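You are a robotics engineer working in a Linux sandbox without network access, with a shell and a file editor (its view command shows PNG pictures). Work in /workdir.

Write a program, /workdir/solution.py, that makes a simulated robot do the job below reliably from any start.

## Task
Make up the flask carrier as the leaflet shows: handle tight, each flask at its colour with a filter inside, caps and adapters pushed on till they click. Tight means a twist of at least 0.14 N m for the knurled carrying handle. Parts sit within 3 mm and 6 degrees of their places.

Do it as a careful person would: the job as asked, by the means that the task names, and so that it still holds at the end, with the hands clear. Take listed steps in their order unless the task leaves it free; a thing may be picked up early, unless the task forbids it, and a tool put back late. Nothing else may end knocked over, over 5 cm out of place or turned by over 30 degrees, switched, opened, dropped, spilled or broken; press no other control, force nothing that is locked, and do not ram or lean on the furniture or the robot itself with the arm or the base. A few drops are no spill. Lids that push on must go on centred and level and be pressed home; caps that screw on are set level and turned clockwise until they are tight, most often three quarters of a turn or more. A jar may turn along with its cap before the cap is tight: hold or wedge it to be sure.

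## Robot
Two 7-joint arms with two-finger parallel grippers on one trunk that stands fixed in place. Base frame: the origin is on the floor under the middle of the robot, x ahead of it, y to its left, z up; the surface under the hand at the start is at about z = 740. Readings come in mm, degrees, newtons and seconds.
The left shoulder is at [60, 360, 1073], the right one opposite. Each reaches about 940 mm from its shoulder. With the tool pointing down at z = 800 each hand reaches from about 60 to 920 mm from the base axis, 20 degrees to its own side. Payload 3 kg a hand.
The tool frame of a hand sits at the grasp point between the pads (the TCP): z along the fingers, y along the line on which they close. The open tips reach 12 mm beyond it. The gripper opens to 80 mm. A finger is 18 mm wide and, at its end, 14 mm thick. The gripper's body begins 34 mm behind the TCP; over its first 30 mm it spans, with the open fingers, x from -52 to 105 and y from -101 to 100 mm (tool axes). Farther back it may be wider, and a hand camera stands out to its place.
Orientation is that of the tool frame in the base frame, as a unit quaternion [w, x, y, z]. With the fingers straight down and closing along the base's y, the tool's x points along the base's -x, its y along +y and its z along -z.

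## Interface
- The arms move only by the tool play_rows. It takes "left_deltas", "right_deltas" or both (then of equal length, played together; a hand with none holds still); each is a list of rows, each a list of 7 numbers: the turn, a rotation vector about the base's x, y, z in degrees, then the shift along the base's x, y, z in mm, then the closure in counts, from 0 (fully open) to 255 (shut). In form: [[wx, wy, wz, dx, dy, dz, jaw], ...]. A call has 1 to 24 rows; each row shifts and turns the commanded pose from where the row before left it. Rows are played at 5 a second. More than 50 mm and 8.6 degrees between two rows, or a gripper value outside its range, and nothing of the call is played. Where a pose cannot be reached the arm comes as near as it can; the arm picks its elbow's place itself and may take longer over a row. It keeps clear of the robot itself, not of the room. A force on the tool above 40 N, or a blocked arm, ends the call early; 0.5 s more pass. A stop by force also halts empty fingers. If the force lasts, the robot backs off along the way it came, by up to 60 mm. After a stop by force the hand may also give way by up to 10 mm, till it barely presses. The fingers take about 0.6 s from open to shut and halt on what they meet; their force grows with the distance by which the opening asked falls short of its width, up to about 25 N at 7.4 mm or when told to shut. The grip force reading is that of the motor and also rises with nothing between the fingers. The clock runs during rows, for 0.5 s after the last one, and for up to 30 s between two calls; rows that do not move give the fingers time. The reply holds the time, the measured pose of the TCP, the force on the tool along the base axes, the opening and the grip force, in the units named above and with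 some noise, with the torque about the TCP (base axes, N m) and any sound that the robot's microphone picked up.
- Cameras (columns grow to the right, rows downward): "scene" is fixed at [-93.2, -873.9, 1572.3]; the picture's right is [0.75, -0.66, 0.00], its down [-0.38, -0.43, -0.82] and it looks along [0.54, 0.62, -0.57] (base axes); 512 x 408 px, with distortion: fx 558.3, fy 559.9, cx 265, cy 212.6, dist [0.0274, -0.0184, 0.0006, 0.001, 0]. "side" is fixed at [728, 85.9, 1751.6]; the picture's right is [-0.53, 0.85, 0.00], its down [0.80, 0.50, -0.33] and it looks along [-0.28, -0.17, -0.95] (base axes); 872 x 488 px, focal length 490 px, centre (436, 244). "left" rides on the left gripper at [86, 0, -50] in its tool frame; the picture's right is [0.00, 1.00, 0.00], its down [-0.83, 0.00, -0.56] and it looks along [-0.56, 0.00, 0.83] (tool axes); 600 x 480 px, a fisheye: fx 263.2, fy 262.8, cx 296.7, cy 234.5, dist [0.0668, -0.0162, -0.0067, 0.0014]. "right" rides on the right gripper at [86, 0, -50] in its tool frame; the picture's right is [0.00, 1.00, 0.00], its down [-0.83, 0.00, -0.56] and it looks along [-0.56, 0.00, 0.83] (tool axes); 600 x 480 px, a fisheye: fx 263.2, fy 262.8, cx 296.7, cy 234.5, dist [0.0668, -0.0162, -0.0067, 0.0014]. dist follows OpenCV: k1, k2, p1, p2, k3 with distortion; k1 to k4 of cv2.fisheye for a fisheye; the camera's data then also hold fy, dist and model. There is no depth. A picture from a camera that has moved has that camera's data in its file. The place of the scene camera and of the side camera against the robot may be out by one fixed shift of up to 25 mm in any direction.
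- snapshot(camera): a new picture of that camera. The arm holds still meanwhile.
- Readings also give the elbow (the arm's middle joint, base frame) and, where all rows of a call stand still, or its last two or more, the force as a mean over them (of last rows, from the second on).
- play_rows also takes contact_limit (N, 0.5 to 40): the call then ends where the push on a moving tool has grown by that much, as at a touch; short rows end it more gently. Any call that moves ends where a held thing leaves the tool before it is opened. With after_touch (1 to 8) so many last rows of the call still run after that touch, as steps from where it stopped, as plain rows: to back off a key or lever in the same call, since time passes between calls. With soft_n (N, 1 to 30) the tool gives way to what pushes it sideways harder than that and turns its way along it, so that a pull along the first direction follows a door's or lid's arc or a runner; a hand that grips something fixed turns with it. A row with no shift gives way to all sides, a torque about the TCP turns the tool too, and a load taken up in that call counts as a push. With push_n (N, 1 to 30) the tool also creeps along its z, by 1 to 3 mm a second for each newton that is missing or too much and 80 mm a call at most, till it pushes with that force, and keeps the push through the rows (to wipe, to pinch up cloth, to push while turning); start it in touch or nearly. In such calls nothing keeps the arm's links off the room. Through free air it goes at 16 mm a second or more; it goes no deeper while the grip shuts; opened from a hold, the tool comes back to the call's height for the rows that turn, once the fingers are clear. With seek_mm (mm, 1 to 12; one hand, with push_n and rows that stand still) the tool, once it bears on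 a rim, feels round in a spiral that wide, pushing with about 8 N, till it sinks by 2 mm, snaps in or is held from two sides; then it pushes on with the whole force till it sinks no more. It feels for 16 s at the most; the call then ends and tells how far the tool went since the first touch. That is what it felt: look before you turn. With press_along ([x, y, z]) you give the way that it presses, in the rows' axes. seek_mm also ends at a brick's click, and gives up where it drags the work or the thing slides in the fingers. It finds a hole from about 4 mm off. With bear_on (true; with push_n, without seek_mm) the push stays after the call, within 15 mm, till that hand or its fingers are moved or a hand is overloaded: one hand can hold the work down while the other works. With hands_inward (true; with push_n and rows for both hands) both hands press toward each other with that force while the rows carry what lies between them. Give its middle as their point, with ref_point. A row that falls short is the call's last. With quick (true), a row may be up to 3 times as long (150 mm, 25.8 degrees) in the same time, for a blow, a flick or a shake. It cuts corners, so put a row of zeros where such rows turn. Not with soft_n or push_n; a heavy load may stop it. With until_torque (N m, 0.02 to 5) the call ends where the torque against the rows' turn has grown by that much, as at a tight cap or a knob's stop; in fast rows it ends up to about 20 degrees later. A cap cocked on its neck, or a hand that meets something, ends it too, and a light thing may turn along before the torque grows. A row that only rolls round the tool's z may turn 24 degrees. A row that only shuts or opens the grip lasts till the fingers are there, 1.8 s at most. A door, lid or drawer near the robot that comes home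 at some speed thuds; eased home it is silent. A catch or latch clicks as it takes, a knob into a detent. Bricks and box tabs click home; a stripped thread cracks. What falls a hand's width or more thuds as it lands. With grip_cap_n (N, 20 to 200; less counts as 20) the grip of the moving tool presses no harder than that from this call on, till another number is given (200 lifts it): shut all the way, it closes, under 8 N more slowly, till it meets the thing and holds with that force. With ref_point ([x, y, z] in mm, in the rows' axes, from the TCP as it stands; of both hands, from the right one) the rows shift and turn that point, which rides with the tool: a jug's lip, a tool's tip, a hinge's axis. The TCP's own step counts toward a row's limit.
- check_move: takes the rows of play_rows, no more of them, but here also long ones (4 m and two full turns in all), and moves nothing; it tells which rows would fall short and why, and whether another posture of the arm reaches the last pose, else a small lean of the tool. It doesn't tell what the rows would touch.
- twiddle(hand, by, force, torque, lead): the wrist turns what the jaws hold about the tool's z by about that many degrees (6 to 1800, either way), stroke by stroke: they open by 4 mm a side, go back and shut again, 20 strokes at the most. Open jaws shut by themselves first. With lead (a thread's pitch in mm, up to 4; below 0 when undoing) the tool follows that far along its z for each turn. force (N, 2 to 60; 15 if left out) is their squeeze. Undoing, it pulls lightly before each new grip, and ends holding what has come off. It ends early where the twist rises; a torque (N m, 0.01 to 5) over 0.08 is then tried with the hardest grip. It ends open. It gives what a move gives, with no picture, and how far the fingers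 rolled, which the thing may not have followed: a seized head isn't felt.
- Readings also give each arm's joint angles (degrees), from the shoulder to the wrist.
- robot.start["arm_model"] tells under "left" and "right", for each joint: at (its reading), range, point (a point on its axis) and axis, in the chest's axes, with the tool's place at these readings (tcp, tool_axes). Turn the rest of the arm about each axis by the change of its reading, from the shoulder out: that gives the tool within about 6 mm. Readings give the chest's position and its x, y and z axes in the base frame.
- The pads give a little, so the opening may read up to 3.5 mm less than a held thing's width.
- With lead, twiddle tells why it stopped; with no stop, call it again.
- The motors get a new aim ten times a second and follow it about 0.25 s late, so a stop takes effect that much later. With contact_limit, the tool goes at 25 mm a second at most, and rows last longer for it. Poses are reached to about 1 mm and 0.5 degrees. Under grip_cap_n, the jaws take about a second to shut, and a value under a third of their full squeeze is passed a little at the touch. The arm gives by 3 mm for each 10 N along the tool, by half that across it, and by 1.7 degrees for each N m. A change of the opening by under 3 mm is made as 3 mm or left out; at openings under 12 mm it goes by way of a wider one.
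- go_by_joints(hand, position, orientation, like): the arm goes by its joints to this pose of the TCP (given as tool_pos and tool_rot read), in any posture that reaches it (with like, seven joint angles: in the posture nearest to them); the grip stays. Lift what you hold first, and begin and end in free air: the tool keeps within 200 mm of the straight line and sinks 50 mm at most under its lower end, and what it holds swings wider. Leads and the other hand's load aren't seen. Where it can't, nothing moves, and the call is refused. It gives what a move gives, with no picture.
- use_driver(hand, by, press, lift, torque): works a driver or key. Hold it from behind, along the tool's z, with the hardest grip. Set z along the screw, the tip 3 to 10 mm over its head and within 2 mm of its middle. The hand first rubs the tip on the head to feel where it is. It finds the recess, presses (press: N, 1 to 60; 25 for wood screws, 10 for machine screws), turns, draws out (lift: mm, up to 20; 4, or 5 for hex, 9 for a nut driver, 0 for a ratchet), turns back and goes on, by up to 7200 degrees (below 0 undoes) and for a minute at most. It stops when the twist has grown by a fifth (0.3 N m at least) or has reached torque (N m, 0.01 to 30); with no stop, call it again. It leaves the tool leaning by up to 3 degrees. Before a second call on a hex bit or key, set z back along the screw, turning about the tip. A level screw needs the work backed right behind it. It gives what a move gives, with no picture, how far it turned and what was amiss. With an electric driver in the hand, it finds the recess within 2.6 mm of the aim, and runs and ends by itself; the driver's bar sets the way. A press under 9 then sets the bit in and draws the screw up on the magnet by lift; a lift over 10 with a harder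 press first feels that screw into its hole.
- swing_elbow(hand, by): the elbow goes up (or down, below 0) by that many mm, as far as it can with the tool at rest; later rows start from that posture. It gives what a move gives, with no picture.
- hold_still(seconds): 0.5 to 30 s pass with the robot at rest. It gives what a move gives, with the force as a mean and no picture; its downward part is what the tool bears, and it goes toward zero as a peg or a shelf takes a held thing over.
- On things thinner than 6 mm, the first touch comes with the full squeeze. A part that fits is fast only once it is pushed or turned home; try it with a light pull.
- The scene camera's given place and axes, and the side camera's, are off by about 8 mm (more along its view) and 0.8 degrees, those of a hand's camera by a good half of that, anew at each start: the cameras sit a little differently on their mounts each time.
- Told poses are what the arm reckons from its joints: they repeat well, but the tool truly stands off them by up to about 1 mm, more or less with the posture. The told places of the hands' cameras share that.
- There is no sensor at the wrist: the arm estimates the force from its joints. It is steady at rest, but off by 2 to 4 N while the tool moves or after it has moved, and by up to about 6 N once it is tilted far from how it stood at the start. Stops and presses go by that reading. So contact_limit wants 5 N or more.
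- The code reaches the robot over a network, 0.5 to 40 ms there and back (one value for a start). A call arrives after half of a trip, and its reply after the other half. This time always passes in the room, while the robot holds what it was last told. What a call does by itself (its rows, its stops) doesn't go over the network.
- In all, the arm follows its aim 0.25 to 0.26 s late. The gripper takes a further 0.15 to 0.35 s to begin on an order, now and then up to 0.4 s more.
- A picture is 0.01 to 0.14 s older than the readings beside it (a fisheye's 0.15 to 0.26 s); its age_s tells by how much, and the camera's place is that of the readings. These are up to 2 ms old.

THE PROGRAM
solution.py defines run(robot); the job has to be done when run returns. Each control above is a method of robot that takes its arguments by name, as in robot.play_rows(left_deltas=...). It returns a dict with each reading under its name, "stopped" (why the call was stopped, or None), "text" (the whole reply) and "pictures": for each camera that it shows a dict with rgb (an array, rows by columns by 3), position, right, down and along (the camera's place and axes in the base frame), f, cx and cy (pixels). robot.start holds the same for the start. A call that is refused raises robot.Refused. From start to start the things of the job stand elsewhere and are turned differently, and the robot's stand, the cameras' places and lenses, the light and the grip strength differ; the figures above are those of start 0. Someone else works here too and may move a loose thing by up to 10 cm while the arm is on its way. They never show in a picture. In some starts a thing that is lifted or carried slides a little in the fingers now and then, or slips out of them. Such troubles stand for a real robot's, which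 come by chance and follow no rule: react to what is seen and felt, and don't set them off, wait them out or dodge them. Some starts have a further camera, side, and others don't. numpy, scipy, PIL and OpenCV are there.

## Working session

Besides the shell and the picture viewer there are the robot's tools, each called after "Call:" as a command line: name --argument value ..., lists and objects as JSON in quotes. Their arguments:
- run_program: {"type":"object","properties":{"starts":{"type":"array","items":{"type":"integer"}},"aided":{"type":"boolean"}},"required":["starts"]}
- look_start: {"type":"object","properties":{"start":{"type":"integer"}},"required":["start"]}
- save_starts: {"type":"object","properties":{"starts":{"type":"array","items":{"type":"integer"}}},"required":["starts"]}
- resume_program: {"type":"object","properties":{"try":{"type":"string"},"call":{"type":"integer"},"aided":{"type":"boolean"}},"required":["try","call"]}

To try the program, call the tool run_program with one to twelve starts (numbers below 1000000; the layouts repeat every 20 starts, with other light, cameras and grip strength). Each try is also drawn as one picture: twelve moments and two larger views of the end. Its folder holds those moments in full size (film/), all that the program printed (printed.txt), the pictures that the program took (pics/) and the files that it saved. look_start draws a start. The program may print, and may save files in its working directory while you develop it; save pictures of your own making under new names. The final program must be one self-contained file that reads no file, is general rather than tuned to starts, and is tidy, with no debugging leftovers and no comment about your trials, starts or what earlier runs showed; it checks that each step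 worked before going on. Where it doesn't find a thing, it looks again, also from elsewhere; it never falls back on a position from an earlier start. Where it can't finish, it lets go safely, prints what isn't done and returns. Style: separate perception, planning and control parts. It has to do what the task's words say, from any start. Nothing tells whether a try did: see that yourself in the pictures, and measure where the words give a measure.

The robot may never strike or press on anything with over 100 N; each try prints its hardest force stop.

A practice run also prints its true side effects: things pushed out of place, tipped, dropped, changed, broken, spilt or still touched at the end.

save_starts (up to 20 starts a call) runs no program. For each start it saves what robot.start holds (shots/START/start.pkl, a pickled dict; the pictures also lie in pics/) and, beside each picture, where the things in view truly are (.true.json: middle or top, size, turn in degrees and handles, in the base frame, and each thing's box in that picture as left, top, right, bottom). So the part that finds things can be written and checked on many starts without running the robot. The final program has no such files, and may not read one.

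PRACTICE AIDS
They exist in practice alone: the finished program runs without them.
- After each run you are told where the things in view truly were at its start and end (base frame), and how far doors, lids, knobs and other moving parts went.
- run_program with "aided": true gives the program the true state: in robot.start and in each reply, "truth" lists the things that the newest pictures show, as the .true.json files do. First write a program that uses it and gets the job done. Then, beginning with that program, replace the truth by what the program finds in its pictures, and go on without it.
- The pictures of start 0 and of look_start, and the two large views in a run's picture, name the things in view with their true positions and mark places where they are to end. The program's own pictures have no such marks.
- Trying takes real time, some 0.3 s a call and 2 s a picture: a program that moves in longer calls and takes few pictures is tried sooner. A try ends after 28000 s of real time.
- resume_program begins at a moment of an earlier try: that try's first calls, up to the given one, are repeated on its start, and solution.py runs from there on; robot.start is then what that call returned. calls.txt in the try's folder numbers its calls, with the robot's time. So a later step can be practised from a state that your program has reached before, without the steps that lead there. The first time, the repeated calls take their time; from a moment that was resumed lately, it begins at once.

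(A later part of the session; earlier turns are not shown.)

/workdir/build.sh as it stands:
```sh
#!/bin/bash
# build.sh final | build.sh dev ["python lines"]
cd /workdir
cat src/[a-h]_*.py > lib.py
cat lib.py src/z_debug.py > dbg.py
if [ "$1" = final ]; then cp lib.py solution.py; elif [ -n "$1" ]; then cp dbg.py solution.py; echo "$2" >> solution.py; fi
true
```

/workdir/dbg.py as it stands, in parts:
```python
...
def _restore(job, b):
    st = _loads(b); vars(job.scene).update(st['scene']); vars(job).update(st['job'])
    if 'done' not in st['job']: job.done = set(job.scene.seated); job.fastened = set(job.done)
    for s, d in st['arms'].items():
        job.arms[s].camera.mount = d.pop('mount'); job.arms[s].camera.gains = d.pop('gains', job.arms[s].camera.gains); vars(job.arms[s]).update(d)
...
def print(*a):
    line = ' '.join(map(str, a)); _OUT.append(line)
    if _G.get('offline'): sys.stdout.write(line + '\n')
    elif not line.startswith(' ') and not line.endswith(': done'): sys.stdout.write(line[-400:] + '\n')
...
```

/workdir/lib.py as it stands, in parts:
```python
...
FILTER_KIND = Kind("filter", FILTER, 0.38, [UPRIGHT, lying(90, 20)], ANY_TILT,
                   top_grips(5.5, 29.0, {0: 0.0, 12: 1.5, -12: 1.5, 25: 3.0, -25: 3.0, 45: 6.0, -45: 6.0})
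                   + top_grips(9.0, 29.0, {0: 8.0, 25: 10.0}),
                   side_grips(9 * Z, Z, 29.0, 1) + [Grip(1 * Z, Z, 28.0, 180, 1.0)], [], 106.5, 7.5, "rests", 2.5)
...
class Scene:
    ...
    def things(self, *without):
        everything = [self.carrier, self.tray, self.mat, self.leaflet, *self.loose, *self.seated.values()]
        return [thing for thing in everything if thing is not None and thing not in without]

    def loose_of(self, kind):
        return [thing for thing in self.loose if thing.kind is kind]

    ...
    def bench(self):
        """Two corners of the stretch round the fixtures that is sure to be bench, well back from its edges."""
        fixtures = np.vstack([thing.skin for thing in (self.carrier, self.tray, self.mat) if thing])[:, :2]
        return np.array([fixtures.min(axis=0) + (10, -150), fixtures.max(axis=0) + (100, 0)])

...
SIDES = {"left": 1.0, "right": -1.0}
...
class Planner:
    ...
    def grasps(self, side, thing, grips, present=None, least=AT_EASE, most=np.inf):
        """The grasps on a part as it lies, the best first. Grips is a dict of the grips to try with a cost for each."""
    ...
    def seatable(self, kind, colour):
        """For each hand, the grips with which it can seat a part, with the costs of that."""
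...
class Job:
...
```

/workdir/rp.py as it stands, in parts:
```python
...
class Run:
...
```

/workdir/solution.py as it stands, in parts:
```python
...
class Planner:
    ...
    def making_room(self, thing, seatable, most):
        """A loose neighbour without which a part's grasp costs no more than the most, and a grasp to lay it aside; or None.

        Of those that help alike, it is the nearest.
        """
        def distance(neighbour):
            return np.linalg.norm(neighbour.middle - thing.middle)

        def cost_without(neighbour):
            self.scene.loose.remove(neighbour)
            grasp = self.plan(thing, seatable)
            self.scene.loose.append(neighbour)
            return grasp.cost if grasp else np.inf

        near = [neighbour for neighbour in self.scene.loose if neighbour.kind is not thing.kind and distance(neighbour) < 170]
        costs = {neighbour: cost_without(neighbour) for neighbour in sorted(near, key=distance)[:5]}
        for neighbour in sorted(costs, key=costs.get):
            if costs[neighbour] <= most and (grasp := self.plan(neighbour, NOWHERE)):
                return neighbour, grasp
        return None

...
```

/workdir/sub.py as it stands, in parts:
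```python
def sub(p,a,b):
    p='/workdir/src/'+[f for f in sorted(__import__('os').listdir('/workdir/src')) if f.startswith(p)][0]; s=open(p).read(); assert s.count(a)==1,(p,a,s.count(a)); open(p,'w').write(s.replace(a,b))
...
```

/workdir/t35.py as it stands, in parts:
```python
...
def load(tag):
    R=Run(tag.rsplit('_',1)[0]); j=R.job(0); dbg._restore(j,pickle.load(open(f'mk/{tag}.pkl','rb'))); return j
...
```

```bash
cd /workdir && cat src/g_job.py
```

```text
# ======================================================================================
# The job
# ======================================================================================

STEPS = ([(HANDLE_KIND, None)] + [(FLASK_KINDS[colour], colour) for colour in COLOURS]
         + [(kind, colour) for kind in (FILTER_KIND, CAP_KIND, ADAPTER_KIND) for colour in COLOURS])
ATTEMPTS, ADJUSTMENTS = 16, 3  # for each step
INSPECTIONS = 3
OVERVIEW = pose((520, 0, 1010), DOWN)


def step_name(kind, colour):
    return f"{kind.name} at {colour}" if colour else kind.name


class Job:
    def __init__(self, robot):
        self.link = Link(robot)
        self.arms = {side: Arm(self.link, side) for side in SIDES}
        self.scene = Scene()
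        self.planner = Planner(self.scene, self.arms)
        self.last_seen = {}  # by kind: where a part of it was when it went missing
        self.fastened, self.done = set(), set()  # the steps whose part is home, and those checked by eye too
        self.doubts = 0  # how often something has gone amiss with the part in the hand
        self.carrier_checked = False  # whether the carrier has been sought anew since that part was taken
        self.vain_searches = 0  # of the whole bench, in this step
        self.vain_plans = 0  # how often in this step a part was seen but no grasp was found

    # ---- getting about

    def go(self, arm, end, opening=None):
        """Takes a hand along a clear way to a pose, and gives it an opening on the way."""
        def way():
            return next(filter(arm.can_follow, self.planner.routes(arm.side, end, opening)), None)
        if not (legs := way()):
            arm.unwind(shifted(PARKED[arm.side], 50 * Z))
            if not (legs := way()):
                self.planner.shunned.append(end)
                raise NoWay(f"no clear way for the {arm.side} hand")
        try:
            if opening and len(legs) > 1 and opening > arm.opening + 5:
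                arm.follow(legs[:2])
                legs = legs[2:]
            if opening:
                arm.set_jaws(opening)
            arm.follow(legs)
        except Bump:
            self.planner.shunned.append(end)
            arm.creep(shifted(arm.pose, 60 * Z))
            raise

    def park(self, arm):
        if not close(arm.pose, PARKED[arm.side], 10, 10):
            self.go(arm, PARKED[arm.side])

    def travel(self, arm, end, opening=None):
        """Takes a hand to a pose, with the other arm out of the way."""
        self.park(self.arms[other(arm.side)])
        self.go(arm, end, opening)

    def look_at(self, arm, target, distance, angles, lowest=0.0):
        """Views of a point from those of some directions, each a yaw and a slant, that the arm can take up."""
        self.park(self.arms[other(arm.side)])
        views = []
        for yaw, slant in angles:
            tool = self.planner.viewpoint(arm.side, target, distance, yaw, slant, lowest)
            if tool is not None:
                with contextlib.suppress(NoWay):
                    self.go(arm, tool, None if arm.part else 80.0)
                    views.append(arm.look())
        return views

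    def arm_near(self, point):
        return self.arms["left" if point[1] > 0 else "right"]

    # ---- finding things

    def survey(self):
        """Finds the carrier, how each camera sits on its hand, and the things on either side of the carrier."""
        scene, start = self.scene, self.link.readings
        first = {side: View(arm.camera, start["pictures"][side], arm.pose, arm.opening) for side, arm in self.arms.items()}
        for side, sign in (("right", -1), ("left", 1)):
            arm = self.arms[side]
            self.travel(arm, OVERVIEW)
            overview = arm.look()
            find_pads(arm.camera, [overview, first[side]])
            balance_colours(overview)
            self.locate_carrier(arm, [overview])
            centre = scene.carrier.pose[:3, 3]
            scene.leaflet = scene.leaflet or scene.find_fixture(
                LEAFLET, [R @ turn(Y, -60) for R in yaws(5, -25, 26)],
                centre[:2] + np.array([[170, -230], [430, 140]]), [overview], 0.25)
            views = self.look_at(arm, scene.carrier.middle, 290, [(-70 * sign, 30)], 950)
            aside = np.array([centre[0] + 10, 0.8 * centre[1] + 270 * sign, TABLE_Z])
            views += self.look_at(arm, aside, 320, [(0, 25), (0, 0), (-80 * sign, 30)], 950)
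            scene.move_carrier(calibrate(arm.camera, [overview] + views, scene.carrier.pose))
            self.take_stock(arm, views[-3:] + [overview], aside)
        for kind in dict(STEPS):
            self.search(kind, thorough=False)

    def take_stock(self, arm, views, spot):
        """Finds the tray with its parts, or else the mat with its own, round a spot, and looks along its borders."""
        scene, middles = self.scene, round_about(spot, 130)
        tray = None if scene.tray else scene.find_fixture(TRAY, yaws(2.5, -20, 21), middles, views, 0.33)
        if tray:
            scene.tray, kinds = tray, (HANDLE_KIND, ADAPTER_KIND, FILTER_KIND)
        else:
            scene.mat = scene.mat or scene.find_fixture(MAT, yaws(2.5, -20, 21), middles, views, 0.12)
            kinds = (*FLASK_KINDS.values(), CAP_KIND)
        home = (tray or scene.mat).pose if tray or scene.mat else pose(spot)
        for corner in ((110, 85, 0), (110, -85, 0), (-110, -85, 0), (-110, 85, 0)):
            views = views + self.look_at(arm, apply(home, np.array(corner)), 265, [(0, 10)], 930)
        for kind in kinds:
            scene.discover(kind, views, round_about(home[:3, 3], 210), self.unused(kind))

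    def locate_carrier(self, arm, views):
        """Finds the carrier in these views, or else in new ones from above the middle of the bench."""
        spots = grid((480, -150, TABLE_Z), (680, 150, TABLE_Z), 150.0)
        for spot in [None, *spots]:
            views = views if spot is None else self.look_at(arm, spot, 340, [(0, 15)], 1000)
            if views and self.scene.find_carrier(views, np.array([[380, -230], [780, 230]]), yaws(4)):
                return
        raise Setback("the carrier was not found")

    def unused(self, kind):
        """How many parts of a kind should be lying loose."""
        open_steps = [step for step in STEPS if step[0] is kind and step not in self.scene.seated]
        return len(open_steps) - sum(bool(arm.part) and arm.part.kind is kind for arm in self.arms.values())

    def search(self, kind, thorough):
        """Looks for the missing parts of a kind: where one was last seen, then at other spots of the bench."""
        scene = self.scene
        home = (scene.mat if kind is CAP_KIND or kind in FLASK_KINDS.values() else scene.tray) or scene.carrier
        start = self.last_seen.get(kind, home.middle)
        spots = [start + offset for offset in ((0, 0, 0), (130, 0, 0), (-130, 0, 0))]
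        if thorough:
            spots += sorted(grid((370, -440, 0), (770, 360, 0), 200.0), key=lambda spot: np.linalg.norm((spot - start)[:2]))
        for spot in spots:
            if len(scene.loose_of(kind)) >= self.unused(kind):
                return
            spot = np.array([*np.clip(spot[:2], *BENCH), TABLE_Z])
            arm = self.arm_near(spot)
            views = self.look_at(arm, spot, 270, [(0, 5), (-70 * SIDES[arm.side], 30), (40 * SIDES[arm.side], 30)], 930)
            if len(views) > 1:
                scene.discover(kind, views, round_about(spot, 140), self.unused(kind), 0.7 ** self.vain_searches)

    def lose(self, thing):
        """Notes that a part is no longer where it was."""
        self.last_seen[thing.kind] = thing.middle
        if thing in self.scene.loose:
            self.scene.loose.remove(thing)

    # ---- handling parts

    def choose(self, kind, seatable):
        """The loose part of a kind that is easiest to bring on, or else a neighbour that hems one in, with the grasp for it.

        Where no grasp at all is found, the parts are first sought anew.
        """
        self.search(kind, thorough=not self.scene.loose_of(kind))
        things = self.scene.loose_of(kind)
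        options = [(thing, grasp) for thing in things if (grasp := self.planner.plan(thing, seatable))]
        cost = min((grasp.cost for _, grasp in options), default=np.inf)
        if cost > HEMMED_IN_COST and (options or self.vain_plans):
            for thing in things:
                if option := self.planner.making_room(thing, seatable, cost - 10):
                    return option
        if options:
            return min(options, key=lambda option: option[1].cost)
        for thing in things:
            self.lose(thing)
        self.vain_plans += bool(things)
        self.vain_searches += not things
        raise Setback("no way to take it was found" if things else "it was not found")

    def approach(self, kind, colour):
        """Chooses a loose part, and looks at it from close by. Gives it, with the grasp at whose standoff the hand is."""
        seatable = self.planner.seatable(kind, colour)
        thing, grasp = self.choose(kind, seatable)
        seatable = seatable if thing.kind is kind else NOWHERE
        arm, views = self.arms[grasp.side], []
        if thing.tilt > 10:
            facing = heading(-grasp.tool[:3, 0])
            views = self.look_at(arm, thing.middle, 170, [(facing - 70 * np.sign(facing), 30)])
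        for _ in range(3):
            self.travel(arm, backed(grasp.tool, STANDOFF), grasp.opening)
            views = views[:1] + [arm.look()]
            if not self.scene.confirm(thing, views):
                self.lose(thing)
                raise Setback("it is no longer where it was seen")
            grasp = self.planner.plan(thing, seatable, [arm.side], arm.pose)
            if grasp is None:
                self.vain_plans += 1
                raise Setback("it lies otherwise than it seemed to")
            if close(backed(grasp.tool, STANDOFF), arm.pose, 12, 8):
                break
        else:
            self.travel(arm, backed(grasp.tool, STANDOFF), grasp.opening)
        return thing, grasp

    def pick(self, thing, grasp):
        """Takes a loose part and lifts it."""
        arm, self.doubts, self.carrier_checked = self.arms[grasp.side], 0, False
        self.lose(thing)
        try:
            arm.take(thing, grasp)
            out = shifted(arm.pose, 24 * (thing.pose[:3, 2] if thing.in_hole else Z))
            thing.in_hole = False
            arm.follow([[out, shifted(out, 30 * Z)]], 14.0)
        except Setback:
            self.planner.shunned.append(grasp.tool)
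            raise

    def slide_out(self, thing, grasp):
        """Slides a loose part to where it can be gripped, and finds it there."""
        steps = self.planner.sliding(grasp.side, thing, grasp.tool)
        steps = self.planner.loosening(grasp.side, thing, grasp.tool) if steps is None else steps
        self.planner.shunned.append(grasp.tool)
        way = self.arms[grasp.side].slide(grasp.tool, steps)
        thing.pose = shifted(thing.pose, way)
        self.lose(thing)

    def check_hold(self, arm, *views):
        """Corrects how the part sits in a hand by that hand's view, and maybe the other's. Gives by how much."""
        before = arm.part.skin
        self.scene.confirm_held(arm.part, arm.grip, *views)
        arm.held = inverse(arm.pose) @ arm.part.pose
        return np.linalg.norm(arm.part.skin - before, axis=1).max()

    def seating(self, arm, colour, present=None):
        """The tool pose at which the held part is in its place, or None if it is held in the wrong way for that."""
        kind = arm.part.kind
        found = arm.grip in kind.seating_grips and self.planner.seating(arm.side, kind, colour, arm.held, arm.grip.width, present)
        return found[1] if found else None

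    def line_up(self, arm, colour, shown):
        """Brings the held part just over its place, looking at both on the way. Gives how deep below the seat lies.

        One view alone corrects the hold by a little only. More calls for showing the part, unless it has just been shown.
        """
        scene, part = self.scene, arm.part
        support, tool = scene.support(part.kind, colour), self.seating(arm, colour)
        if tool is None:
            raise Setback("it has shifted in the hand")
        self.travel(arm, shifted(tool, (part.kind.entry + 45) * Z))
        for rise in (part.kind.entry + 12, part.kind.entry + 6):
            view, held = arm.look(), arm.held
            unsure = self.check_hold(arm, view) > 4
            if unsure:
                arm.held, part.pose = held, arm.pose @ held
            if not scene.confirm_carrier(view, [part]) and not self.carrier_checked:
                self.carrier_checked = True
                arm.move(shifted(arm.pose, 60 * Z))
                self.locate_carrier(arm, self.look_at(arm, scene.carrier.middle, 340, [(0, 15)], 1000))
                raise Setback("the carrier had to be sought anew")
            if support is not scene.carrier:
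                scene.confirm_support(support, view, part)
            tool = self.seating(arm, colour, arm.pose)
            if tool is None or (unsure and not shown):
                arm.move(shifted(arm.pose, 40 * Z))
                raise Setback("it has shifted in the hand")
            if arm.creep(shifted(tool, rise * Z)) > 3:
                arm.move(shifted(arm.pose, 40 * Z))
                raise Setback("something is in the way")
        arm.settle(shifted(tool, rise * Z))
        return arm.pose[2, 3] - tool[2, 3]

    def push_home(self, arm, colour, depth, extra_force=0.0):
        """Lowers the held part onto its seat and fastens it there. Gives at what height over the seat it has failed, or 0."""
        kind = arm.part.kind
        lowest, force, slack = {"rests": (kind.spare, 5.0, 2.5), "clicks": (-5.0, 20.0 + extra_force, 6.0),
                                "screws": (2.0, 3.5, 7.5)}[kind.fastening]
        height, clicked, load = arm.lower(depth, kind.entry, lowest, force)
        if not clicked and (height > max(lowest, 0) + slack or (height < -4 and load < 4)):
            return height
        if clicked or kind.fastening == "rests" or (kind.fastening == "screws" and arm.screw_down()):
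            self.fastened.add((kind, colour))
        return 0.0

    def leave(self, arm, part, colour, height=0.0):
        """Lets go of a part at some height over its seat, and checks that it is there, sits rightly and is fast."""
        scene, step = self.scene, (part.kind, colour)
        arm.let_go(arm.grip.width + 9)
        expected = part.pose = shifted(scene.goal(*step), height * Z)
        scene.seated[step] = part
        arm.move(backed(arm.pose, STANDOFF))
        views = [arm.look()]
        seen = scene.confirm_seated(part, views)
        if seen < PLAIN or scene.flaw(part, colour, 0.6):
            facing = heading(-arm.pose[:3, 0])
            views += self.look_at(arm, part.middle, 150, [(facing - side * np.sign(facing), 35) for side in (55, 110)])
            part.pose = expected
            seen = scene.confirm_seated(part, views)
        if seen < FAINT and (part.kind.fastening == "rests" or step not in self.fastened):
            self.fastened.discard(step)
            del scene.seated[step]
            raise Setback("it is not in its place")
        flaw = scene.flaw(part, colour) if step in self.fastened else "it is not fast yet"
        if flaw:
            raise Setback(flaw)
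        self.done.add(step)

    def seat(self, arm, colour):
        """Puts the held part in its place. After a mishap, both cameras first look at how it is held.

        A push fit that sticks part way in is left there, to be taken anew: lifting it would pull out the flask.
        A part that slips just over its place is first sought there.
        """
        shown = self.doubts and self.show(arm, dict.fromkeys(arm.part.kind.passing_grips, 0.0))
        if shown:
            helper = self.arms[other(arm.side)]
            helper.move(backed(helper.pose, 50))
        part, kind = arm.part, arm.part.kind
        try:
            depth = self.line_up(arm, colour, shown)
            hover, height = arm.pose, self.push_home(arm, colour, depth)
        except Slip:
            if np.linalg.norm((part.pose - self.scene.goal(kind, colour))[:2, 3]) < 15:
                self.leave(arm, part, colour, 0.0 if kind.fastening == "rests" else 0.6 * kind.entry)
            raise
        if height and not (kind.fastening == "clicks" and 0 < height < kind.entry - 5):
            arm.move(shifted(arm.pose, (hover[2, 3] + 10 - arm.pose[2, 3]) * Z), 10.0)
            raise Setback(f"it stuck {height:.0f} mm above its seat" if height > 0 else "it met nothing")
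        self.leave(arm, part, colour, height)

    def adjust(self, kind, colour):
        """Takes a seated part anew, sets it straight and, unless it is fast, pushes or turns it home."""
        part = self.scene.seated[kind, colour]
        grasp = self.planner.retaking(part, colour)
        if grasp is None:
            raise Setback("no way to take it again was found")
        arm = self.arms[grasp.side]
        self.travel(arm, backed(grasp.tool, STANDOFF), grasp.opening)
        self.scene.confirm_seated(part, [arm.look()])
        grasp = self.planner.retaking(part, colour, [arm.side], arm.pose) or grasp
        self.travel(arm, backed(grasp.tool, STANDOFF), grasp.opening)
        arm.take(part, grasp)
        height, loose = 0.0, kind.fastening == "rests"
        try:
            tool = self.seating(arm, colour, arm.pose)
            if tool is not None:
                depth = arm.pose[2, 3] - tool[2, 3] + 4.0 * loose
                arm.settle(shifted(tool, depth * Z))
                if loose or (kind, colour) not in self.fastened:
                    height = max(0.0, self.push_home(arm, colour, depth, extra_force=8.0))
        finally:
            self.leave(arm, part, colour, height)

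    def show(self, giver, grips):
        """Holds the part out to the other hand, which comes close as if to take it in one of some grips (with costs).

        Both hands look at it. Gives the other hand's grasp, or None if there is no way to meet.
        """
        part, taker = giver.part, self.arms[other(giver.side)]
        meeting = self.planner.handing(giver.side, part, giver.held, giver.grip, grips)
        if meeting is None:
            return None
        giving, grasp = meeting
        on_part = inverse(giving @ giver.held) @ grasp.tool
        self.travel(giver, giving)
        self.go(taker, backed(grasp.tool, STANDOFF + 50), grasp.opening)
        for back in (STANDOFF + 30, STANDOFF):
            taker.move(backed(part.pose @ on_part, back))
            self.check_hold(giver, giver.look(), taker.look())
        grasp.tool = part.pose @ on_part
        return grasp

    def hand_over(self, giver, grips):
        """Passes the held part to the other hand in one of some grips (with costs). False if there is no way to."""
        grasp, taker = self.show(giver, grips), self.arms[other(giver.side)]
        if grasp is None:
            return False
        try:
            taker.take(giver.part, grasp)
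        except Setback:
            taker.move(backed(taker.pose, 50))
            raise
        giver.let_go(giver.grip.width + 30)
        giver.move(backed(giver.pose, STANDOFF))
        self.check_hold(taker, taker.look(), giver.look())
        giver.move(backed(giver.pose, 50))
        return True

    def set_down(self, arm, seatable=NOWHERE, anyhow=False):
        """Lays the held part down in the open; if seatable is given, so that it can go on. False if there is no way to."""
        tool = self.planner.setting_down(arm.side, arm.part, arm.held, arm.grip, seatable, anyhow)
        if tool is None:
            return False
        self.travel(arm, shifted(tool, 30 * Z))
        arm.creep(tool)
        part = arm.part
        arm.let_go(arm.grip.width + 18)
        part.pose = toppled(part.shape, part.pose, self.scene.surface)
        part.moves += 1
        self.scene.loose.append(part)
        arm.move(backed(arm.pose, STANDOFF))
        return True

    def put_aside(self, arm):
        """Frees the hands of the held part, in the gentlest way that there is."""
        if self.set_down(arm):
            return
        if self.hand_over(arm, dict.fromkeys(arm.part.kind.passing_grips, 0.0)):
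            arm = self.arms[other(arm.side)]
        if not (self.set_down(arm) or self.set_down(arm, anyhow=True)):
            raise Setback("no way to lay it down was found")

    def bring_on(self, arm, kind, colour):
        """Seats the held part if its grip allows that, and else prepares a better grip. One of another kind is laid aside."""
        if self.doubts > 2 or arm.part.kind is not kind:
            self.put_aside(arm)
        elif self.seating(arm, colour) is not None:
            self.seat(arm, colour)
        else:
            self.check_hold(arm, arm.look())
            seatable = self.planner.seatable(kind, colour)
            if not (self.hand_over(arm, seatable[other(arm.side)]) or self.set_down(arm, seatable)
                    or self.hand_over(arm, dict.fromkeys(kind.passing_grips, 0.0))):
                self.put_aside(arm)

    def attempt(self, kind, colour):
        """Takes a step a stage further."""
        if (kind, colour) in self.scene.seated:
            self.adjust(kind, colour)
            return
        arm = next((arm for arm in self.arms.values() if arm.part), None)
        if arm is None:
            thing, grasp = self.approach(kind, colour)
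            if grasp.grip in thing.kind.presses:
                self.slide_out(thing, grasp)
                return
            self.pick(thing, grasp)
            arm = self.arms[grasp.side]
        part = arm.part
        try:
            self.bring_on(arm, kind, colour)
        except Setback:
            self.doubts += 1
            if not any(arm.part for arm in self.arms.values()) and part not in self.scene.things():
                self.lose(part)
            raise

    def do_step(self, kind, colour):
        """Works on a step till it is done. A part that stays in doubt in its place is left for the report."""
        step, adjustments = (kind, colour), 0
        self.vain_searches = self.vain_plans = 0
        self.planner.shunned.clear()
        for _ in range(ATTEMPTS):
            adjustments += step in self.scene.seated
            if step in self.done or adjustments > ADJUSTMENTS or self.vain_searches > 1:
                break
            try:
                self.attempt(kind, colour)
            except Setback as setback:
                print(f"{step_name(kind, colour)}: {setback}")
        if step not in self.scene.seated:
            raise Setback(f"the {step_name(kind, colour)} could not be put in place")

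    def inspect(self):
        """Looks the adapters over, since one is easily turned by work beside it. Gives the steps that have come undone."""
        scene, undone = self.scene, []
        facing = heading(scene.carrier.pose[:3, 0]) % 180 - 90
        for colour in COLOURS:
            step, part = (ADAPTER_KIND, colour), scene.seated[ADAPTER_KIND, colour]
            arm = self.arm_near(part.middle)
            if views := self.look_at(arm, part.middle, 180, [(facing, 35), (facing, 10)], 1000):
                if not scene.confirm_carrier(views[-1]):
                    self.locate_carrier(arm, views)
                flaw = scene.flaw(part, colour) if scene.confirm_seated(part, views) >= FAINT else "it is not in its place"
                if flaw:
                    print(f"{step_name(*step)}: {flaw}")
                    self.done.discard(step)
                    undone.append(step)
                elif step in self.fastened:
                    self.done.add(step)
        return undone

    def make_up(self):
        """Does all the steps in their order, and again those that the inspections at the end find undone."""
        self.survey()
        steps = STEPS
        for _ in range(INSPECTIONS):
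            for step in steps:
                self.do_step(*step)
            if not (steps := self.inspect()):
                return

    def finish(self):
        """Lays down what is still held and takes both hands clear."""
        for action, arm in itertools.product((self.put_aside, self.park), self.arms.values()):
            try:
                if arm.part or action == self.park:
                    action(arm)
            except Setback as setback:
                print(f"While taking the {arm.side} hand clear: {setback}")


def run(robot):
    job = Job(robot)
    try:
        job.make_up()
    except Exception as trouble:  # whatever it is, the hands still have to let go and get clear
        print(f"Stopping: {trouble}")
    job.finish()
    left = [step_name(*step) for step in STEPS if step not in job.done]
    print("Not done: " + ", ".join(left) if left else "The carrier is made up.")
```

```bash
cd /workdir && sed -n 262,284p src/e_planning.py; cat mock.py | head -150; ls mk | head -30
```

```text
        def can_hand_over(grasp):
            return self.handing(grasp.side, thing, inverse(grasp.tool) @ thing.pose, grasp.grip, seatable[other(grasp.side)])

        def can_hand_twice(grasp):
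            held = inverse(grasp.tool) @ thing.pose
            return self.handing(grasp.side, thing, held, grasp.grip, passing_grips if seatable[grasp.side] else {})

        def can_move(grasp):
            return self.setting_down(grasp.side, thing, inverse(grasp.tool) @ thing.pose, grasp.grip, seatable)

        def can_slide(grasp):
            return self.sliding(grasp.side, thing, grasp.tool)

        def can_loosen(grasp):
            return self.loosening(grasp.side, thing, grasp.tool)

        ways = [(0.0, side, seatable[side], None, 1, AT_EASE) for side in sides]
        ways += [(HANDING_COST + min(seatable[other(side)].values()), side, passing_grips, can_hand_over, 20, AT_EASE)
                 for side in sides if seatable[other(side)]]
        if not final:
            cramped = kind.presses and not thing.in_hole and not self.lies_open(thing, 0 * Z)
            presses = dict.fromkeys(kind.presses if cramped else (), 0.0)
"""kinematic mock with perfect perception: python mock.py <first step> <seed|-1> names..."""
from rp import *
import time, types, copy
from t26 import advance
class World:
    Refused=Refused
    def __init__(s,R,job,out):
        s.start=R.start; s.out=out; s.job=job; s.T={h:job.arms[h].pose for h in SIDES}; s.w={h:80. for h in SIDES}; s.hold={h:None for h in SIDES}; s.t=0; s.n=0; s.warned=set(); s.rng=np.random.default_rng(1)
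        sc=job.scene; s.sc=Scene(); s.sc.carrier,s.sc.tray,s.sc.mat,s.sc.leaflet=sc.carrier,sc.tray,sc.mat,sc.leaflet
        s.sc.loose=[copy.copy(t) for t in sc.loose+list(sc.seated.values())]; s.fixed=set(s.sc.loose[len(sc.loose):]); s.quiet=False
    def say(s,*a): s.out.append(f'  t{s.t:.0f} '+' '.join(map(str,a)))
    def warn(s,key,*a):
        if key not in s.warned: s.warned.add(key); s.say('!!!',key,*a)
    def reply(s):
        r=dict(stopped=None,text='')
        for h in SIDES: r.update({h+'_tool_pos':s.T[h][:3,3],h+'_tool_rot':np.roll(Rotation.from_matrix(s.T[h][:3,:3]).as_quat(),1),h+'_gripper_width':s.w[h],h+'_mean force':[0,0,0],h+'_finger_force':0})
        return r
    def check(s,h):
        T=s.T[h]; mine=s.hold[h] and s.hold[h][0]
        m=s.job.arms[h].reach.margin(T)
        if m<-3: s.warn(f'reach {h}',m,T[:3,3].round())
        if s.quiet: return
        for th in s.sc.things(mine):
            if np.linalg.norm(th.middle-T[:3,3])>th.shape.reach+200: continue
            nm=th.kind.name if th.kind else 'fixture'
            g=gap(hand_boxes(s.w[h]),T,th.skin,False)
            if g<-2.0: s.warn(f'hand {h} hits {nm}',round(g,1),T[:3,3].round())
            if mine and (th.kind or th is not s.sc.tray or not mine.in_hole) and th.holds(mine.skin+Z).sum()>3: s.warn(f'{mine.kind.name} hits {nm}',th.holds(mine.skin+Z).sum(),T[:3,3].round())
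        g=gap(hand_boxes(s.w[h]),T,hand_skin(s.T[other(h)],s.w[other(h)]))
        if g<-1: s.warn(f'hand {h} hits other hand or bench',g)
        if mine and mine.middle[0]<s.sc.bench()[0,0]-30 : s.warn('near edge',mine.middle.round())
    def jaw(s,h,c):
        w=80*(1-c/255); T=s.T[h]
        if s.hold[h] and w>s.w[h]+1:
            th=s.hold[h][0]; s.hold[h]=None
            if not(s.hold[other(h)]) and th not in s.fixed: th.pose=toppled(th.shape,th.pose,s.sc.surface)
        if not s.hold[h] and c==255 and s.w[h]>1.5:
            for th in s.sc.loose:
                P=apply(inverse(T),th.skin); P=P[(abs(P[:,0])<9)&(abs(P[:,2]-2)<10)&(abs(P[:,1])<s.w[h]/2+1)]
                if len(P): s.hold[h]=(th,inverse(T)@th.pose); s.w[h]=min(np.ptp(P[:,1]),s.w[h]); s.w[h]=s.expect if abs(s.expect-s.w[h])<8 else s.w[h]; break
        if not s.hold[h]: s.w[h]=w
    def play_rows(s,**k):
        for h in SIDES:
            for row in k.get(h+'_deltas',()):
                assert np.linalg.norm(row[3:6])<=50 and np.linalg.norm(row[:3])<=8.6,row
                s.jaw(h,row[6]); s.t+=.2
                for _ in range(3):
                    s.T[h]=pose(s.T[h][:3,3]+np.array(row[3:6])/3,turn(row[:3],1/3)@s.T[h][:3,:3])
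                    if s.hold[h]: s.hold[h][0].pose=s.T[h]@s.hold[h][1]
                    if any(row[:6]): s.check(h)
                if s.hold[h] and s.hold[h][0].middle[2]>900: s.hold[h][0].in_hole=False
        s.t+=.5; return s.reply()
    def check_move(s,**k):
        for h in SIDES:
            T=s.T[h]; assert len(k.get(h+'_deltas',()))<=24
            for row in k.get(h+'_deltas',()):
                T=pose(T[:3,3]+row[3:6],turn(row[:3],1)@T[:3,:3])
                if s.job.arms[h].reach.margin(T)<-3: return dict(text=f'{h} hand would fall short')
        return dict(text='ok')
    def hold_still(s,**k): return s.reply()
    def go_by_joints(s,hand,position,orientation,like):
        s.say('unwind',hand); s.T[hand]=pose(position,Rotation.from_quat(np.roll(orientation,-1)).as_matrix()); return s.reply()
    def near(s,thing):
        c=[t for t in s.sc.loose if t.kind is thing.kind and np.linalg.norm(t.middle-thing.middle)<30]
        return min(c,key=lambda t:np.linalg.norm(t.middle-thing.middle)) if c else None
W=None
def _confirm(sc,th,*a):
    t=W.near(th)
    if t: th.pose=t.pose.copy()
    return bool(t)
def _discover(sc,kind,views,corners,total,*a):
    for t in W.sc.loose:
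        if t.kind is kind and t not in W.fixed and (t.middle[:2]>corners[0]).all() and (t.middle[:2]<corners[1]).all() and all(np.linalg.norm(t.middle-o.middle)>10 for o in sc.loose) and len(sc.loose_of(kind))<total: sc.loose.append(copy.copy(t))
_real=Scene.discover
Scene.confirm=Scene.confirm_held=Scene.confirm_seated=_confirm; Scene.discover=_discover
Scene.confirm_carrier=Scene.confirm_support=lambda *a:True
Arm.look=lambda a:None
def _lower(a,depth,entry,lowest,force):
    W.quiet=True; a.move(shifted(a.pose,-depth*Z)); W.quiet=False; W.fixed.add(W.hold[a.side][0]); return 0.,True,14.
Arm.lower=_lower
def _screw(a): a.part=None; return True
Arm.screw_down=_screw
def _slide(a,tool,steps):
    th=min(W.sc.loose,key=lambda t:np.linalg.norm(t.skin-tool[:3,3],axis=1).min()); way=np.sum(steps,axis=0); a.move(backed(tool,STANDOFF))
    for ang in (W.rng.normal(0,15),0):
        T=toppled(th.shape,pose(tool[:3,3]+way,turn(Z,ang))@pose(-tool[:3,3])@th.pose,W.sc.surface)
        if all(o.holds(apply(T,th.shape.skin)+Z).sum()<3 for o in W.sc.things(th)): break
    th.pose=T; W.T[a.side]=shifted(backed(tool,STANDOFF),way); a.link.readings=W.reply(); W.t+=15; W.say('slid',way,'to',th.middle.round()); return way
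Arm.slide=_slide
dbg._wrap(Arm,'take',lambda a,r,dt,p,g:W.say('took',p.middle.round(),g.side,g.grip.tilt,g.grip.point.round(),f'cost {g.cost:.0f}'),lambda a,p,g:setattr(W,'expect',g.grip.width))
dbg._wrap(Job,'set_down',lambda j,r,dt,*a,**k:r and W.say('set down',j.scene.loose[-1].middle.round()))
def _print(*a):
    W.say('>>',*a); W.n+=1
    if W.n>5:
        raise Stop(a[0])
class Stop(Exception): pass
dbg.print=_print
def _slow(cls,name):
    dbg._wrap(cls,name,lambda s,r,dt,*a,**k:dt>25 and W.say('SLOW',name,round(dt)))
_slow(Planner,'plan')
def _before(j,k,c):
    pickle.dump(dbg._state(j),open(f'mk/{W.tag}.pkl','wb'))
    if time.process_time()-W.t0>400: raise Stop('cpu')
dbg._wrap(Job,'choose',before=_before)
def scatter(sc,kind,rng,p=0.8):
    for th in sc.loose_of(kind):
        if rng.random()>p: continue
        for _ in range(200):
            R=turn(Z,rng.uniform(0,360))@(turn(Y,rng.choice([90,-90]))@turn(Z,rng.choice([0,0,0,0,0,0,90,-90])) if kind in(ADAPTER_KIND,HANDLE_KIND) or rng.random()<LIE else np.eye(3))
            c=th.middle[:2]+rng.uniform(-90,90,2); T=resting_on(th.shape,R,np.array([*c,TABLE_Z+40])); T=toppled(th.shape,T,sc.surface); t=Thing(th.shape,T,kind)
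            if sc.overhang(t.skin)<35 and cKDTree(t.skin).query(np.vstack([o.skin for o in sc.things(th) if o.kind or o is sc.leaflet]))[0].min()>3 and sc.carrier.holds(t.skin).sum()<2 and (kind is ADAPTER_KIND or t.tilt<25 or t.tilt>80) and t.skin[:,2].min()<750:
                th.pose,th.in_hole=T,False; break
LIE=0
def one(args):
    global W
    name,first,last,seed=args; R=Run(name); Scene.discover=_real; j=advance(R,first); Scene.discover=_discover; sc=j.scene; out=[]; t0=time.process_time()
    j.done=set(sc.seated); j.fastened=set(j.done)
    if seed>=0:
        rng=np.random.default_rng([seed,int(name.split('start')[1])%20])
        for kind in dict(STEPS[first:last]): scatter(sc,kind,rng)
    W=World(R,j,out); W.tag=f'{name}_{seed}'; W.t0=t0; j.link.robot=W; j.link.readings=W.reply(); ok='OK'
    try:
        for step in STEPS[first:last]:
            n=len(out); j.do_step(*step); W.warned.clear()
            if all('took' in o for o in out[n:]) and len(out)-n<=2: del out[n:]
            elif len(out)>n: out.insert(n,' '+step_name(*step))
    except (Setback,Stop) as e: ok='FAILED '+str(e)
    if ok=='OK': j.finish()
    return '\n'.join([f'== {name} seed {seed}: {ok} t {W.t:.0f} cpu {time.process_time()-t0:.0f}']+out)
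ALL=['031_start200','031_start201','030_start122','031_start203','030_start124','031_start205','031_start206','031_start207','031_start208','031_start209','028_start110','030_start111','028_start112','030_start113','031_start214','030_start135','030_start116','031_start217','031_start218','031_start219']
if __name__=='__main__':
    from multiprocessing import Pool
    cv2.setNumThreads(1)
    first,last=map(int,sys.argv[1].split(':'))
    with Pool(2) as p:
        for s in p.imap_unordered(one,[(n,first,last,int(sd)) for sd in sys.argv[2].split(',') for n in sys.argv[3:] or ALL]): print(s,flush=True)
017_start1_-1.pkl
017_start6_-1.pkl
017_start7_-1.pkl
018_start40_-1.pkl
018_start45_-1.pkl
019_start43_-1.pkl
019_start44_-1.pkl
019_start49_-1.pkl
019_start49_0.pkl
019_start50_-1.pkl
019_start51_-1.pkl
019_start52_-1.pkl
019_start53_-1.pkl
019_start54_-1.pkl
019_start55_-1.pkl
019_start56_-1.pkl
022_start42_-1.pkl
022_start48_-1.pkl
022_start48_0.pkl
023_start57_-1.pkl
023_start58_-1.pkl
023_start59_-1.pkl
023_start68_-1.pkl
028_start110_-1.pkl
028_start110_0.pkl
028_start110_1.pkl
028_start110_2.pkl
028_start110_3.pkl
028_start112_-1.pkl
028_start112_0.pkl
```

```bash
cd /workdir && cat st.py; cat sub.py; cat t40.py | head -40; cat rp.py | head -60
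```

```text
import sys,pickle,glob
d=pickle.load(open(glob.glob(f'/workdir/runs/{sys.argv[1]}*')[0]+'/log.pkl','rb'))
print(' | '.join(f'{i} #{n} {name}' for i,(n,name,_) in enumerate(d['states']) if len(sys.argv)<3 or sys.argv[2] in name))
def sub(p,a,b):
    p='/workdir/src/'+[f for f in sorted(__import__('os').listdir('/workdir/src')) if f.startswith(p)][0]; s=open(p).read(); assert s.count(a)==1,(p,a,s.count(a)); open(p,'w').write(s.replace(a,b))
def between(p,a,b,new):
    p='/workdir/src/'+[f for f in sorted(__import__('os').listdir('/workdir/src')) if f.startswith(p)][0]; s=open(p).read(); i=s.index(a); j=s.index(b,i+1) if b else len(s); open(p,'w').write(s[:i]+new+s[j:])
import pickle,numpy as np,sys
def dump(run,a,b,h):
    L=pickle.load(open(f'runs/{run}/log.pkl','rb')); base=L['base']; L=L['log']
    for i in range(a-1,b):
        n,k,r=L[i-base]
        if isinstance(r,dict) and h+'_tool_pos' in r:
            rows=k.get(h+'_deltas'); print(i+1,n,rows and (len(rows),np.round(np.sum(rows,axis=0)[3:6],1).tolist()),{x:y for x,y in k.items() if 'deltas' not in x},r[h+'_tool_pos'],r[h+'_wrist_force'],r[h+'_gripper_width'],r.get('heard') or '',(r['stopped'] or '')[:60])
if __name__=='__main__': dump(sys.argv[1],int(sys.argv[2]),int(sys.argv[3]),sys.argv[4])
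"""offline helpers: R=Run('013'); R.view(n); R.job(i); python rp.py 013 -> replay"""
import sys, glob, pickle, os
import dbg
from dbg import *
from dv import crop, whole, ortho, mosaic, label
import dv
for _n in ('visible_contour',): setattr(dv,_n,getattr(dbg,_n))
np.set_printoptions(precision=1,suppress=True,linewidth=170)
from builtins import print
class Refused(Exception): pass
class Run:
    def __init__(s,name):
        s.dir=sorted(glob.glob(f'/workdir/runs/{name}*'))[0]; d=pickle.load(open(s.dir+'/log.pkl','rb')); vars(s).update(d)
        for h in SIDES: s.start['pictures'][h]['rgb']=s.start_rgb[h]
        s.snaps=[s.base+i+1 for i,e in enumerate(s.log) if e[0]=='snapshot']
        files=[f for f in sorted(glob.glob(s.dir+'/pics/*.png'),key=lambda f:int(os.path.basename(f).split('_')[0])) if not os.path.basename(f).startswith('000')]
        s.files=dict(zip(s.snaps,files[-len(s.snaps):])); s.Refused=Refused; s.i=0
        s.cams={h:Camera(s.start['pictures'][h]) for h in SIDES}
        if s.states:
            for h,a in dbg._loads(s.states[-1][2])['arms'].items(): s.cams[h].mount=a['mount']; s.cams[h].gains=a.get('gains',s.cams[h].gains)
            if 'gains' not in a and not s.base:
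                for h in SIDES: balance_colours(s.view(next(n for n in s.snaps if s.entry(n)[1]['camera']==h)))
    def entry(s,n): return s.log[n-1-s.base]
    def reply(s,n):
        name,k,r=s.entry(n)
        if isinstance(r,str): raise Refused(r)
        if name=='snapshot':
            c=k['camera']; r=dict(r,pictures={c:dict(r['pictures'][c],rgb=cv2.imread(s.files[n])[:,:,::-1].copy())})
        return r
    def readings(s,n):
        while n>s.base and (s.entry(n)[0] in ('snapshot','check_move') or isinstance(s.entry(n)[2],str)): n-=1
        return s.entry(n)[2] if n>s.base else s.start
    def tool(s,n,h):
        r=s.readings(n); return pose(r[h+'_tool_pos'],Rotation.from_quat(np.roll(r[h+'_tool_rot'],-1)).as_matrix())
    def view(s,n):
        h=s.entry(n)[1]['camera']; r=s.reply(n); p=r['pictures'][h]
        v=View(s.cams[h],p,s.tool(n,h),s.readings(n)[h+'_gripper_width']); v.raw=p['rgb']; v.name=n; v.truth=r.get('truth'); v.hand=h; return v
    def job(s,i):
        j=Job(s); dbg._restore(j,s.states[i][2]); s.i=s.states[i][0]-s.base; j.link.readings=s.readings(s.states[i][0]); return j
    def __getattr__(s,name):
        if name.startswith('_'): raise AttributeError(name)
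        def f(**k):
            s.i+=1; n=s.base+s.i
            if s.i>len(s.log) or s.entry(n)[0]!=name: raise SystemExit(f'diverged at {n}: {name}')
            return s.reply(n)
        return f
    def replay(s,i=None):
        dbg._G['offline']=True
        if i is not None:
            dbg.RESUME=(os.path.basename(s.dir),i); s.i=s.states[i][0]-s.base; s.start={**s.start,**{k:v for k,v in s.readings(s.states[i][0]).items() if k!='pictures'}}
        dbg.run(s)
if __name__=='__main__':
    Run(sys.argv[1]).replay(int(sys.argv[2]) if len(sys.argv)>2 else None)
```

```bash
cd /workdir && time python3 mock.py 5:13 1 031_start203
```

```text
== 031_start203 seed 1: FAILED the filter at green could not be put in place t 388 cpu 143
  t95 >> filter at green: no way to take it was found
  t111 took [ 589. -211.  789.] right 15 [ 0.  0. 43.] cost 26
  t122 set down [ 476. -266.  754.]
  t134 took [ 476. -266.  754.] right 90 [ 0. 13. 60.] cost 40
  t144 set down [646. -96. 748.]
  t154 took [ 650. -208.  789.] right 25 [ 0.  0. 44.] cost 25
  t164 set down [ 476. -256.  754.]
  t176 took [ 476. -256.  754.] right 90 [ 0. 13. 60.] cost 40
  t183 set down [ 476. -256.  754.]
  t194 took [ 476. -256.  754.] right 90 [ 0. 13. 60.] cost 55
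  t202 set down [ 476. -256.  754.]
  t213 took [ 476. -256.  754.] right 90 [ 0. 13. 60.] cost 70
  t220 set down [ 476. -256.  754.]
  t232 took [ 476. -256.  754.] right 90 [ 0. 13. 60.] cost 85
  t239 set down [ 476. -256.  754.]
  t250 took [ 476. -256.  754.] right 90 [ 0. 13. 60.] cost 100
  t258 set down [ 476. -256.  754.]
  t269 took [ 476. -256.  754.] right 90 [ 0. 13. 60.] cost 115
  t276 set down [ 476. -256.  754.]
  t287 took [ 476. -256.  754.] right 90 [ 0. 13. 60.] cost 130
  t295 set down [ 476. -256.  754.]
  t306 took [ 476. -256.  754.] right 90 [ 0. 13. 60.] cost 145
  t313 set down [ 476. -256.  754.]
  t325 took [ 476. -256.  754.] right 90 [ 0. 13. 60.] cost 160
  t332 set down [ 476. -256.  754.]
  t343 took [ 476. -256.  754.] right 90 [ 0. 13. 60.] cost 175
  t351 set down [ 476. -256.  754.]
  t362 took [ 476. -256.  754.] right 90 [ 0. 13. 60.] cost 190
  t369 set down [ 476. -256.  754.]
  t380 took [ 476. -256.  754.] right 90 [ 0. 13. 60.] cost 205
  t388 set down [ 476. -256.  754.]
real	2m23.633s
user	2m22.295s
sys	0m1.486s
```

```bash
cd /workdir && cat > t41.py <<'EOF'
from rp import *
import matplotlib
EOF
python3 -c "import matplotlib" 2>&1 | tail -1
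cat > t41.py <<'EOF'
from rp import *
R=Run('031_start203'); j=Job(R); dbg._restore(j,pickle.load(open('mk/031_start203_1.pkl','rb')))
sc=j.scene
img=np.full((900,1100,3),255,np.uint8)
def px(P): return np.column_stack([550-P[:,1]*1.1, 900-(P[:,0]-300)*1.5]).astype(int)
def px(P): return np.column_stack([250-P[:,1]*1.7, 900-(P[:,0]-330)*1.7]).astype(int)
for t in sc.things():
    P=t.skin; o=np.argsort(P[:,2])
    for p,q in zip(P[o],px(P[o])):
        z=np.clip((p[2]-740)/200,0,1); cv2.circle(img,tuple(q),1,(int(255*(1-z)),100 if t.kind is FILTER_KIND else 0,int(255*z)),-1)
    print(t.kind and t.kind.name,t.middle,round(t.tilt),t.moves)
cv2.imwrite('v.png',img)
f=sc.loose_of(FILTER_KIND)[0]
print(f.pose)
s=j.planner.seatable(FILTER_KIND,'green'); print({k:len(v) for k,v in s.items()})
print([ (g.tilt,g.point,g.width) for g in FILTER_KIND.grips], FILTER_KIND.presses)
for side in SIDES:
    for least in (6,0,-3,-100):
        print(side,least,next(j.planner.grasps(side,f,dict.fromkeys(FILTER_KIND.grips,0.),None,least),None) is not None)
print(sc.bench())
EOF
python3 t41.py
```

```text
ModuleNotFoundError: No module named 'matplotlib'
None [554.6 -20.1 758. ] 0 0
None [ 560.  -254.8  753. ] 0 0
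None [549.9 249.5 743. ] 0 0
None [856.   26.5 869.4] 60 0
adapter [ 655.4 -291.3  788.6] 4 0
adapter [ 597.9 -346.8  748.7] 90 0
cap [424.9 233.6 768.6] 0 0
cap [569.9 262.7 768.6] 0 0
cap [447.9 292.  768.6] 0 0
cap [486.4 138.8 762.6] 0 0
filter [ 528.9 -164.5  747.4] 0 0
adapter [645.9 -95.6 748. ] 65 2
adapter [ 475.9 -255.6  754. ] 65 12
handle [554.6 -20.1 833.7] 0 0
red flask [ 496.2 -110.9  801. ] 0 0
blue flask [528.6 -60.5 801. ] 0 0
yellow flask [580.5  20.3 801. ] 0 0
green flask [612.9  70.8 801. ] 0 0
filter [ 496.2 -111.   854.1] 0 0
filter [528.6 -60.4 854.1] 0 0
filter [580.4  20.3 854.1] 0 0
[[   0.7   -0.8    0.   528.8]
 [   0.8    0.7    0.  -164.4]
 [   0.     0.     1.   739.8]
 [   0.     0.     0.     1. ]]
{'left': 9, 'right': 8}
[(0, array([ 0. ,  0. , 17.5]), 29.0), (12, array([ 0. ,  0. , 19.1]), 29.0), (-12, array([ 0. ,  0. , 19.1]), 29.0), (25, array([ 0. ,  0. , 20.2]), 29.0), (-25, array([ 0. ,  0. , 20.2]), 29.0), (45, array([ 0. ,  0. , 20.3]), 29.0), (-45, array([ 0. ,  0. , 20.3]), 29.0), (0, array([ 0.,  0., 21.]), 29.0), (25, array([ 0. ,  0. , 23.7]), 29.0), (90, array([0., 0., 9.]), 29.0), (90, array([0., 0., 9.]), 29.0), (90, array([0., 0., 9.]), 29.0), (90, array([0., 0., 9.]), 29.0), (70, array([0., 0., 9.]), 29.0), (70, array([0., 0., 9.]), 29.0), (70, array([0., 0., 9.]), 29.0), (70, array([0., 0., 9.]), 29.0), (110, array([0., 0., 9.]), 29.0), (110, array([0., 0., 9.]), 29.0), (110, array([0., 0., 9.]), 29.0), (110, array([0., 0., 9.]), 29.0), (-90, array([0., 0., 9.]), 29.0), (-90, array([0., 0., 9.]), 29.0), (-90, array([0., 0., 9.]), 29.0), (-90, array([0., 0., 9.]), 29.0), (-70, array([0., 0., 9.]), 29.0), (-70, array([0., 0., 9.]), 29.0), (-70, array([0., 0., 9.]), 29.0), (-70, array([0., 0., 9.]), 29.0), (-110, array([0.,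 0., 9.]), 29.0), (-110, array([0., 0., 9.]), 29.0), (-110, array([0., 0., 9.]), 29.0), (-110, array([0., 0., 9.]), 29.0), (180, array([0., 0., 1.]), 28.0)] ()
left 6 False
left 0 False
left -3 False
left -100 False
right 6 False
right 0 False
right -3 False
right -100 False
[[ 425.9 -485.6]
 [ 796.9  328.7]]
```

View /workdir/v.png

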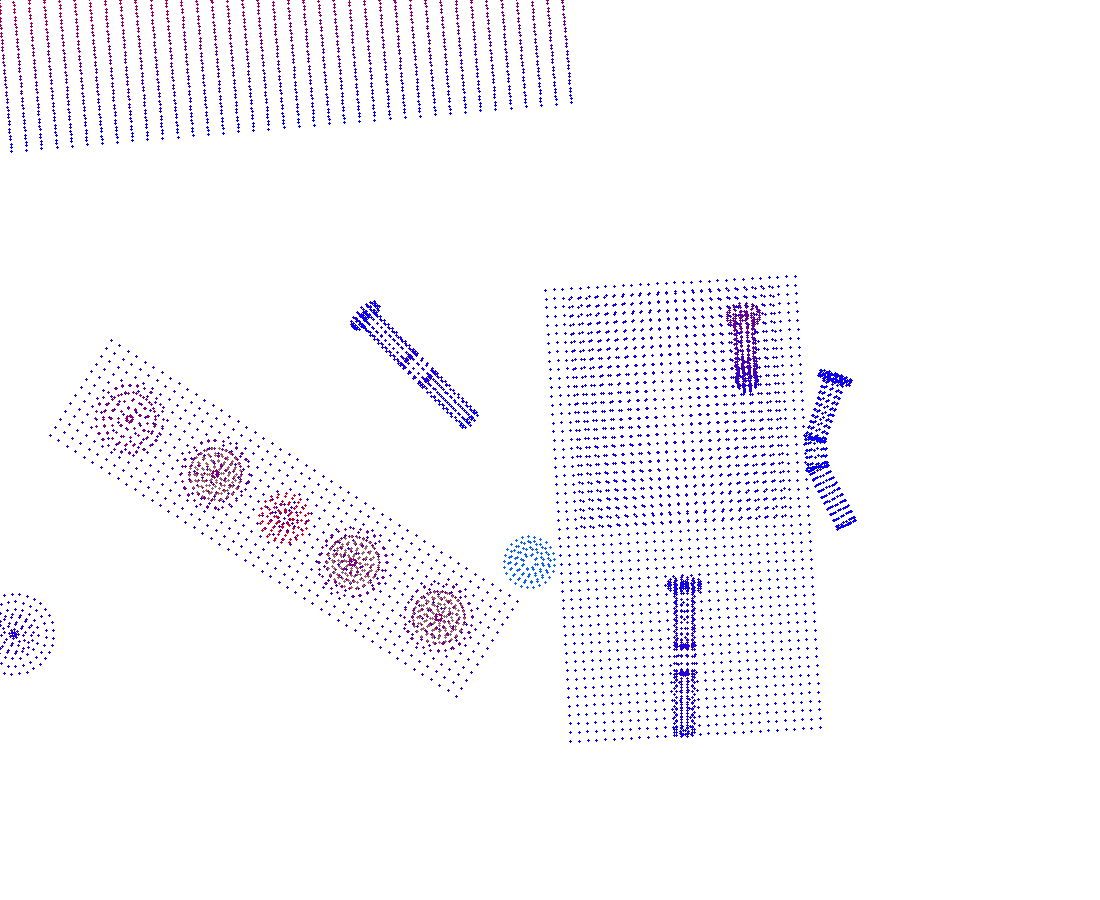

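```bash
cd /workdir && cat > e2.py <<'EOF'
from sub import *
sub('e_','''        near = [neighbour for neighbour in self.scene.loose if neighbour.kind is not thing.kind and distance(neighbour) < 170]
''','''        near = [neighbour for neighbour in self.scene.loose
                if neighbour.kind is not thing.kind and neighbour.moves < 2 and distance(neighbour) < 170]
''')
EOF
python3 e2.py && ./build.sh && python3 unused.py; cp -r src src_bak_2040; ./build.sh final; grep -n "open(\|pickle\|imwrite\|truth\|import " solution.py; python3 -c "import solution"
```

```text
unused ['run', '__init__', '__init__', '__init__', '__init__', '__init__', '__init__', '__init__', '__init__', '__init__', '__init__', '__init__', '__init__', '__init__']
attrs stored only []
outline {'spacing', 'eye', 'streaks'}
[]
[(1373, '            cramped = kind.presses and not thing.in_hole and not self.lies_open(thing, 0 * Z)'), (1532, '                if self.lies_open(thing, tried[-1]):'), (1544, '    def lies_open(self, thing, shift):'), (2327, '                print(f"{step_name(kind, colour)}: {setback}")'), (2343, '                    print(f"{step_name(*step)}: {flaw}")'), (2367, '                print(f"While taking the {arm.side} hand clear: {setback}")'), (2375, '        print(f"Stopping: {trouble}")'), (2378, '    print("Not done: " + ", ".join(left) if left else "The carrier is made up.")')]
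6:import contextlib
7:import heapq
8:import itertools
9:from dataclasses import dataclass
11:import cv2
12:import numpy as np
13:from scipy.optimize import linprog
14:from scipy.spatial import cKDTree
15:from scipy.spatial.transform import Rotation, Slerp
1373:            cramped = kind.presses and not thing.in_hole and not self.lies_open(thing, 0 * Z)
1532:                if self.lies_open(thing, tried[-1]):
1544:    def lies_open(self, thing, shift):
```

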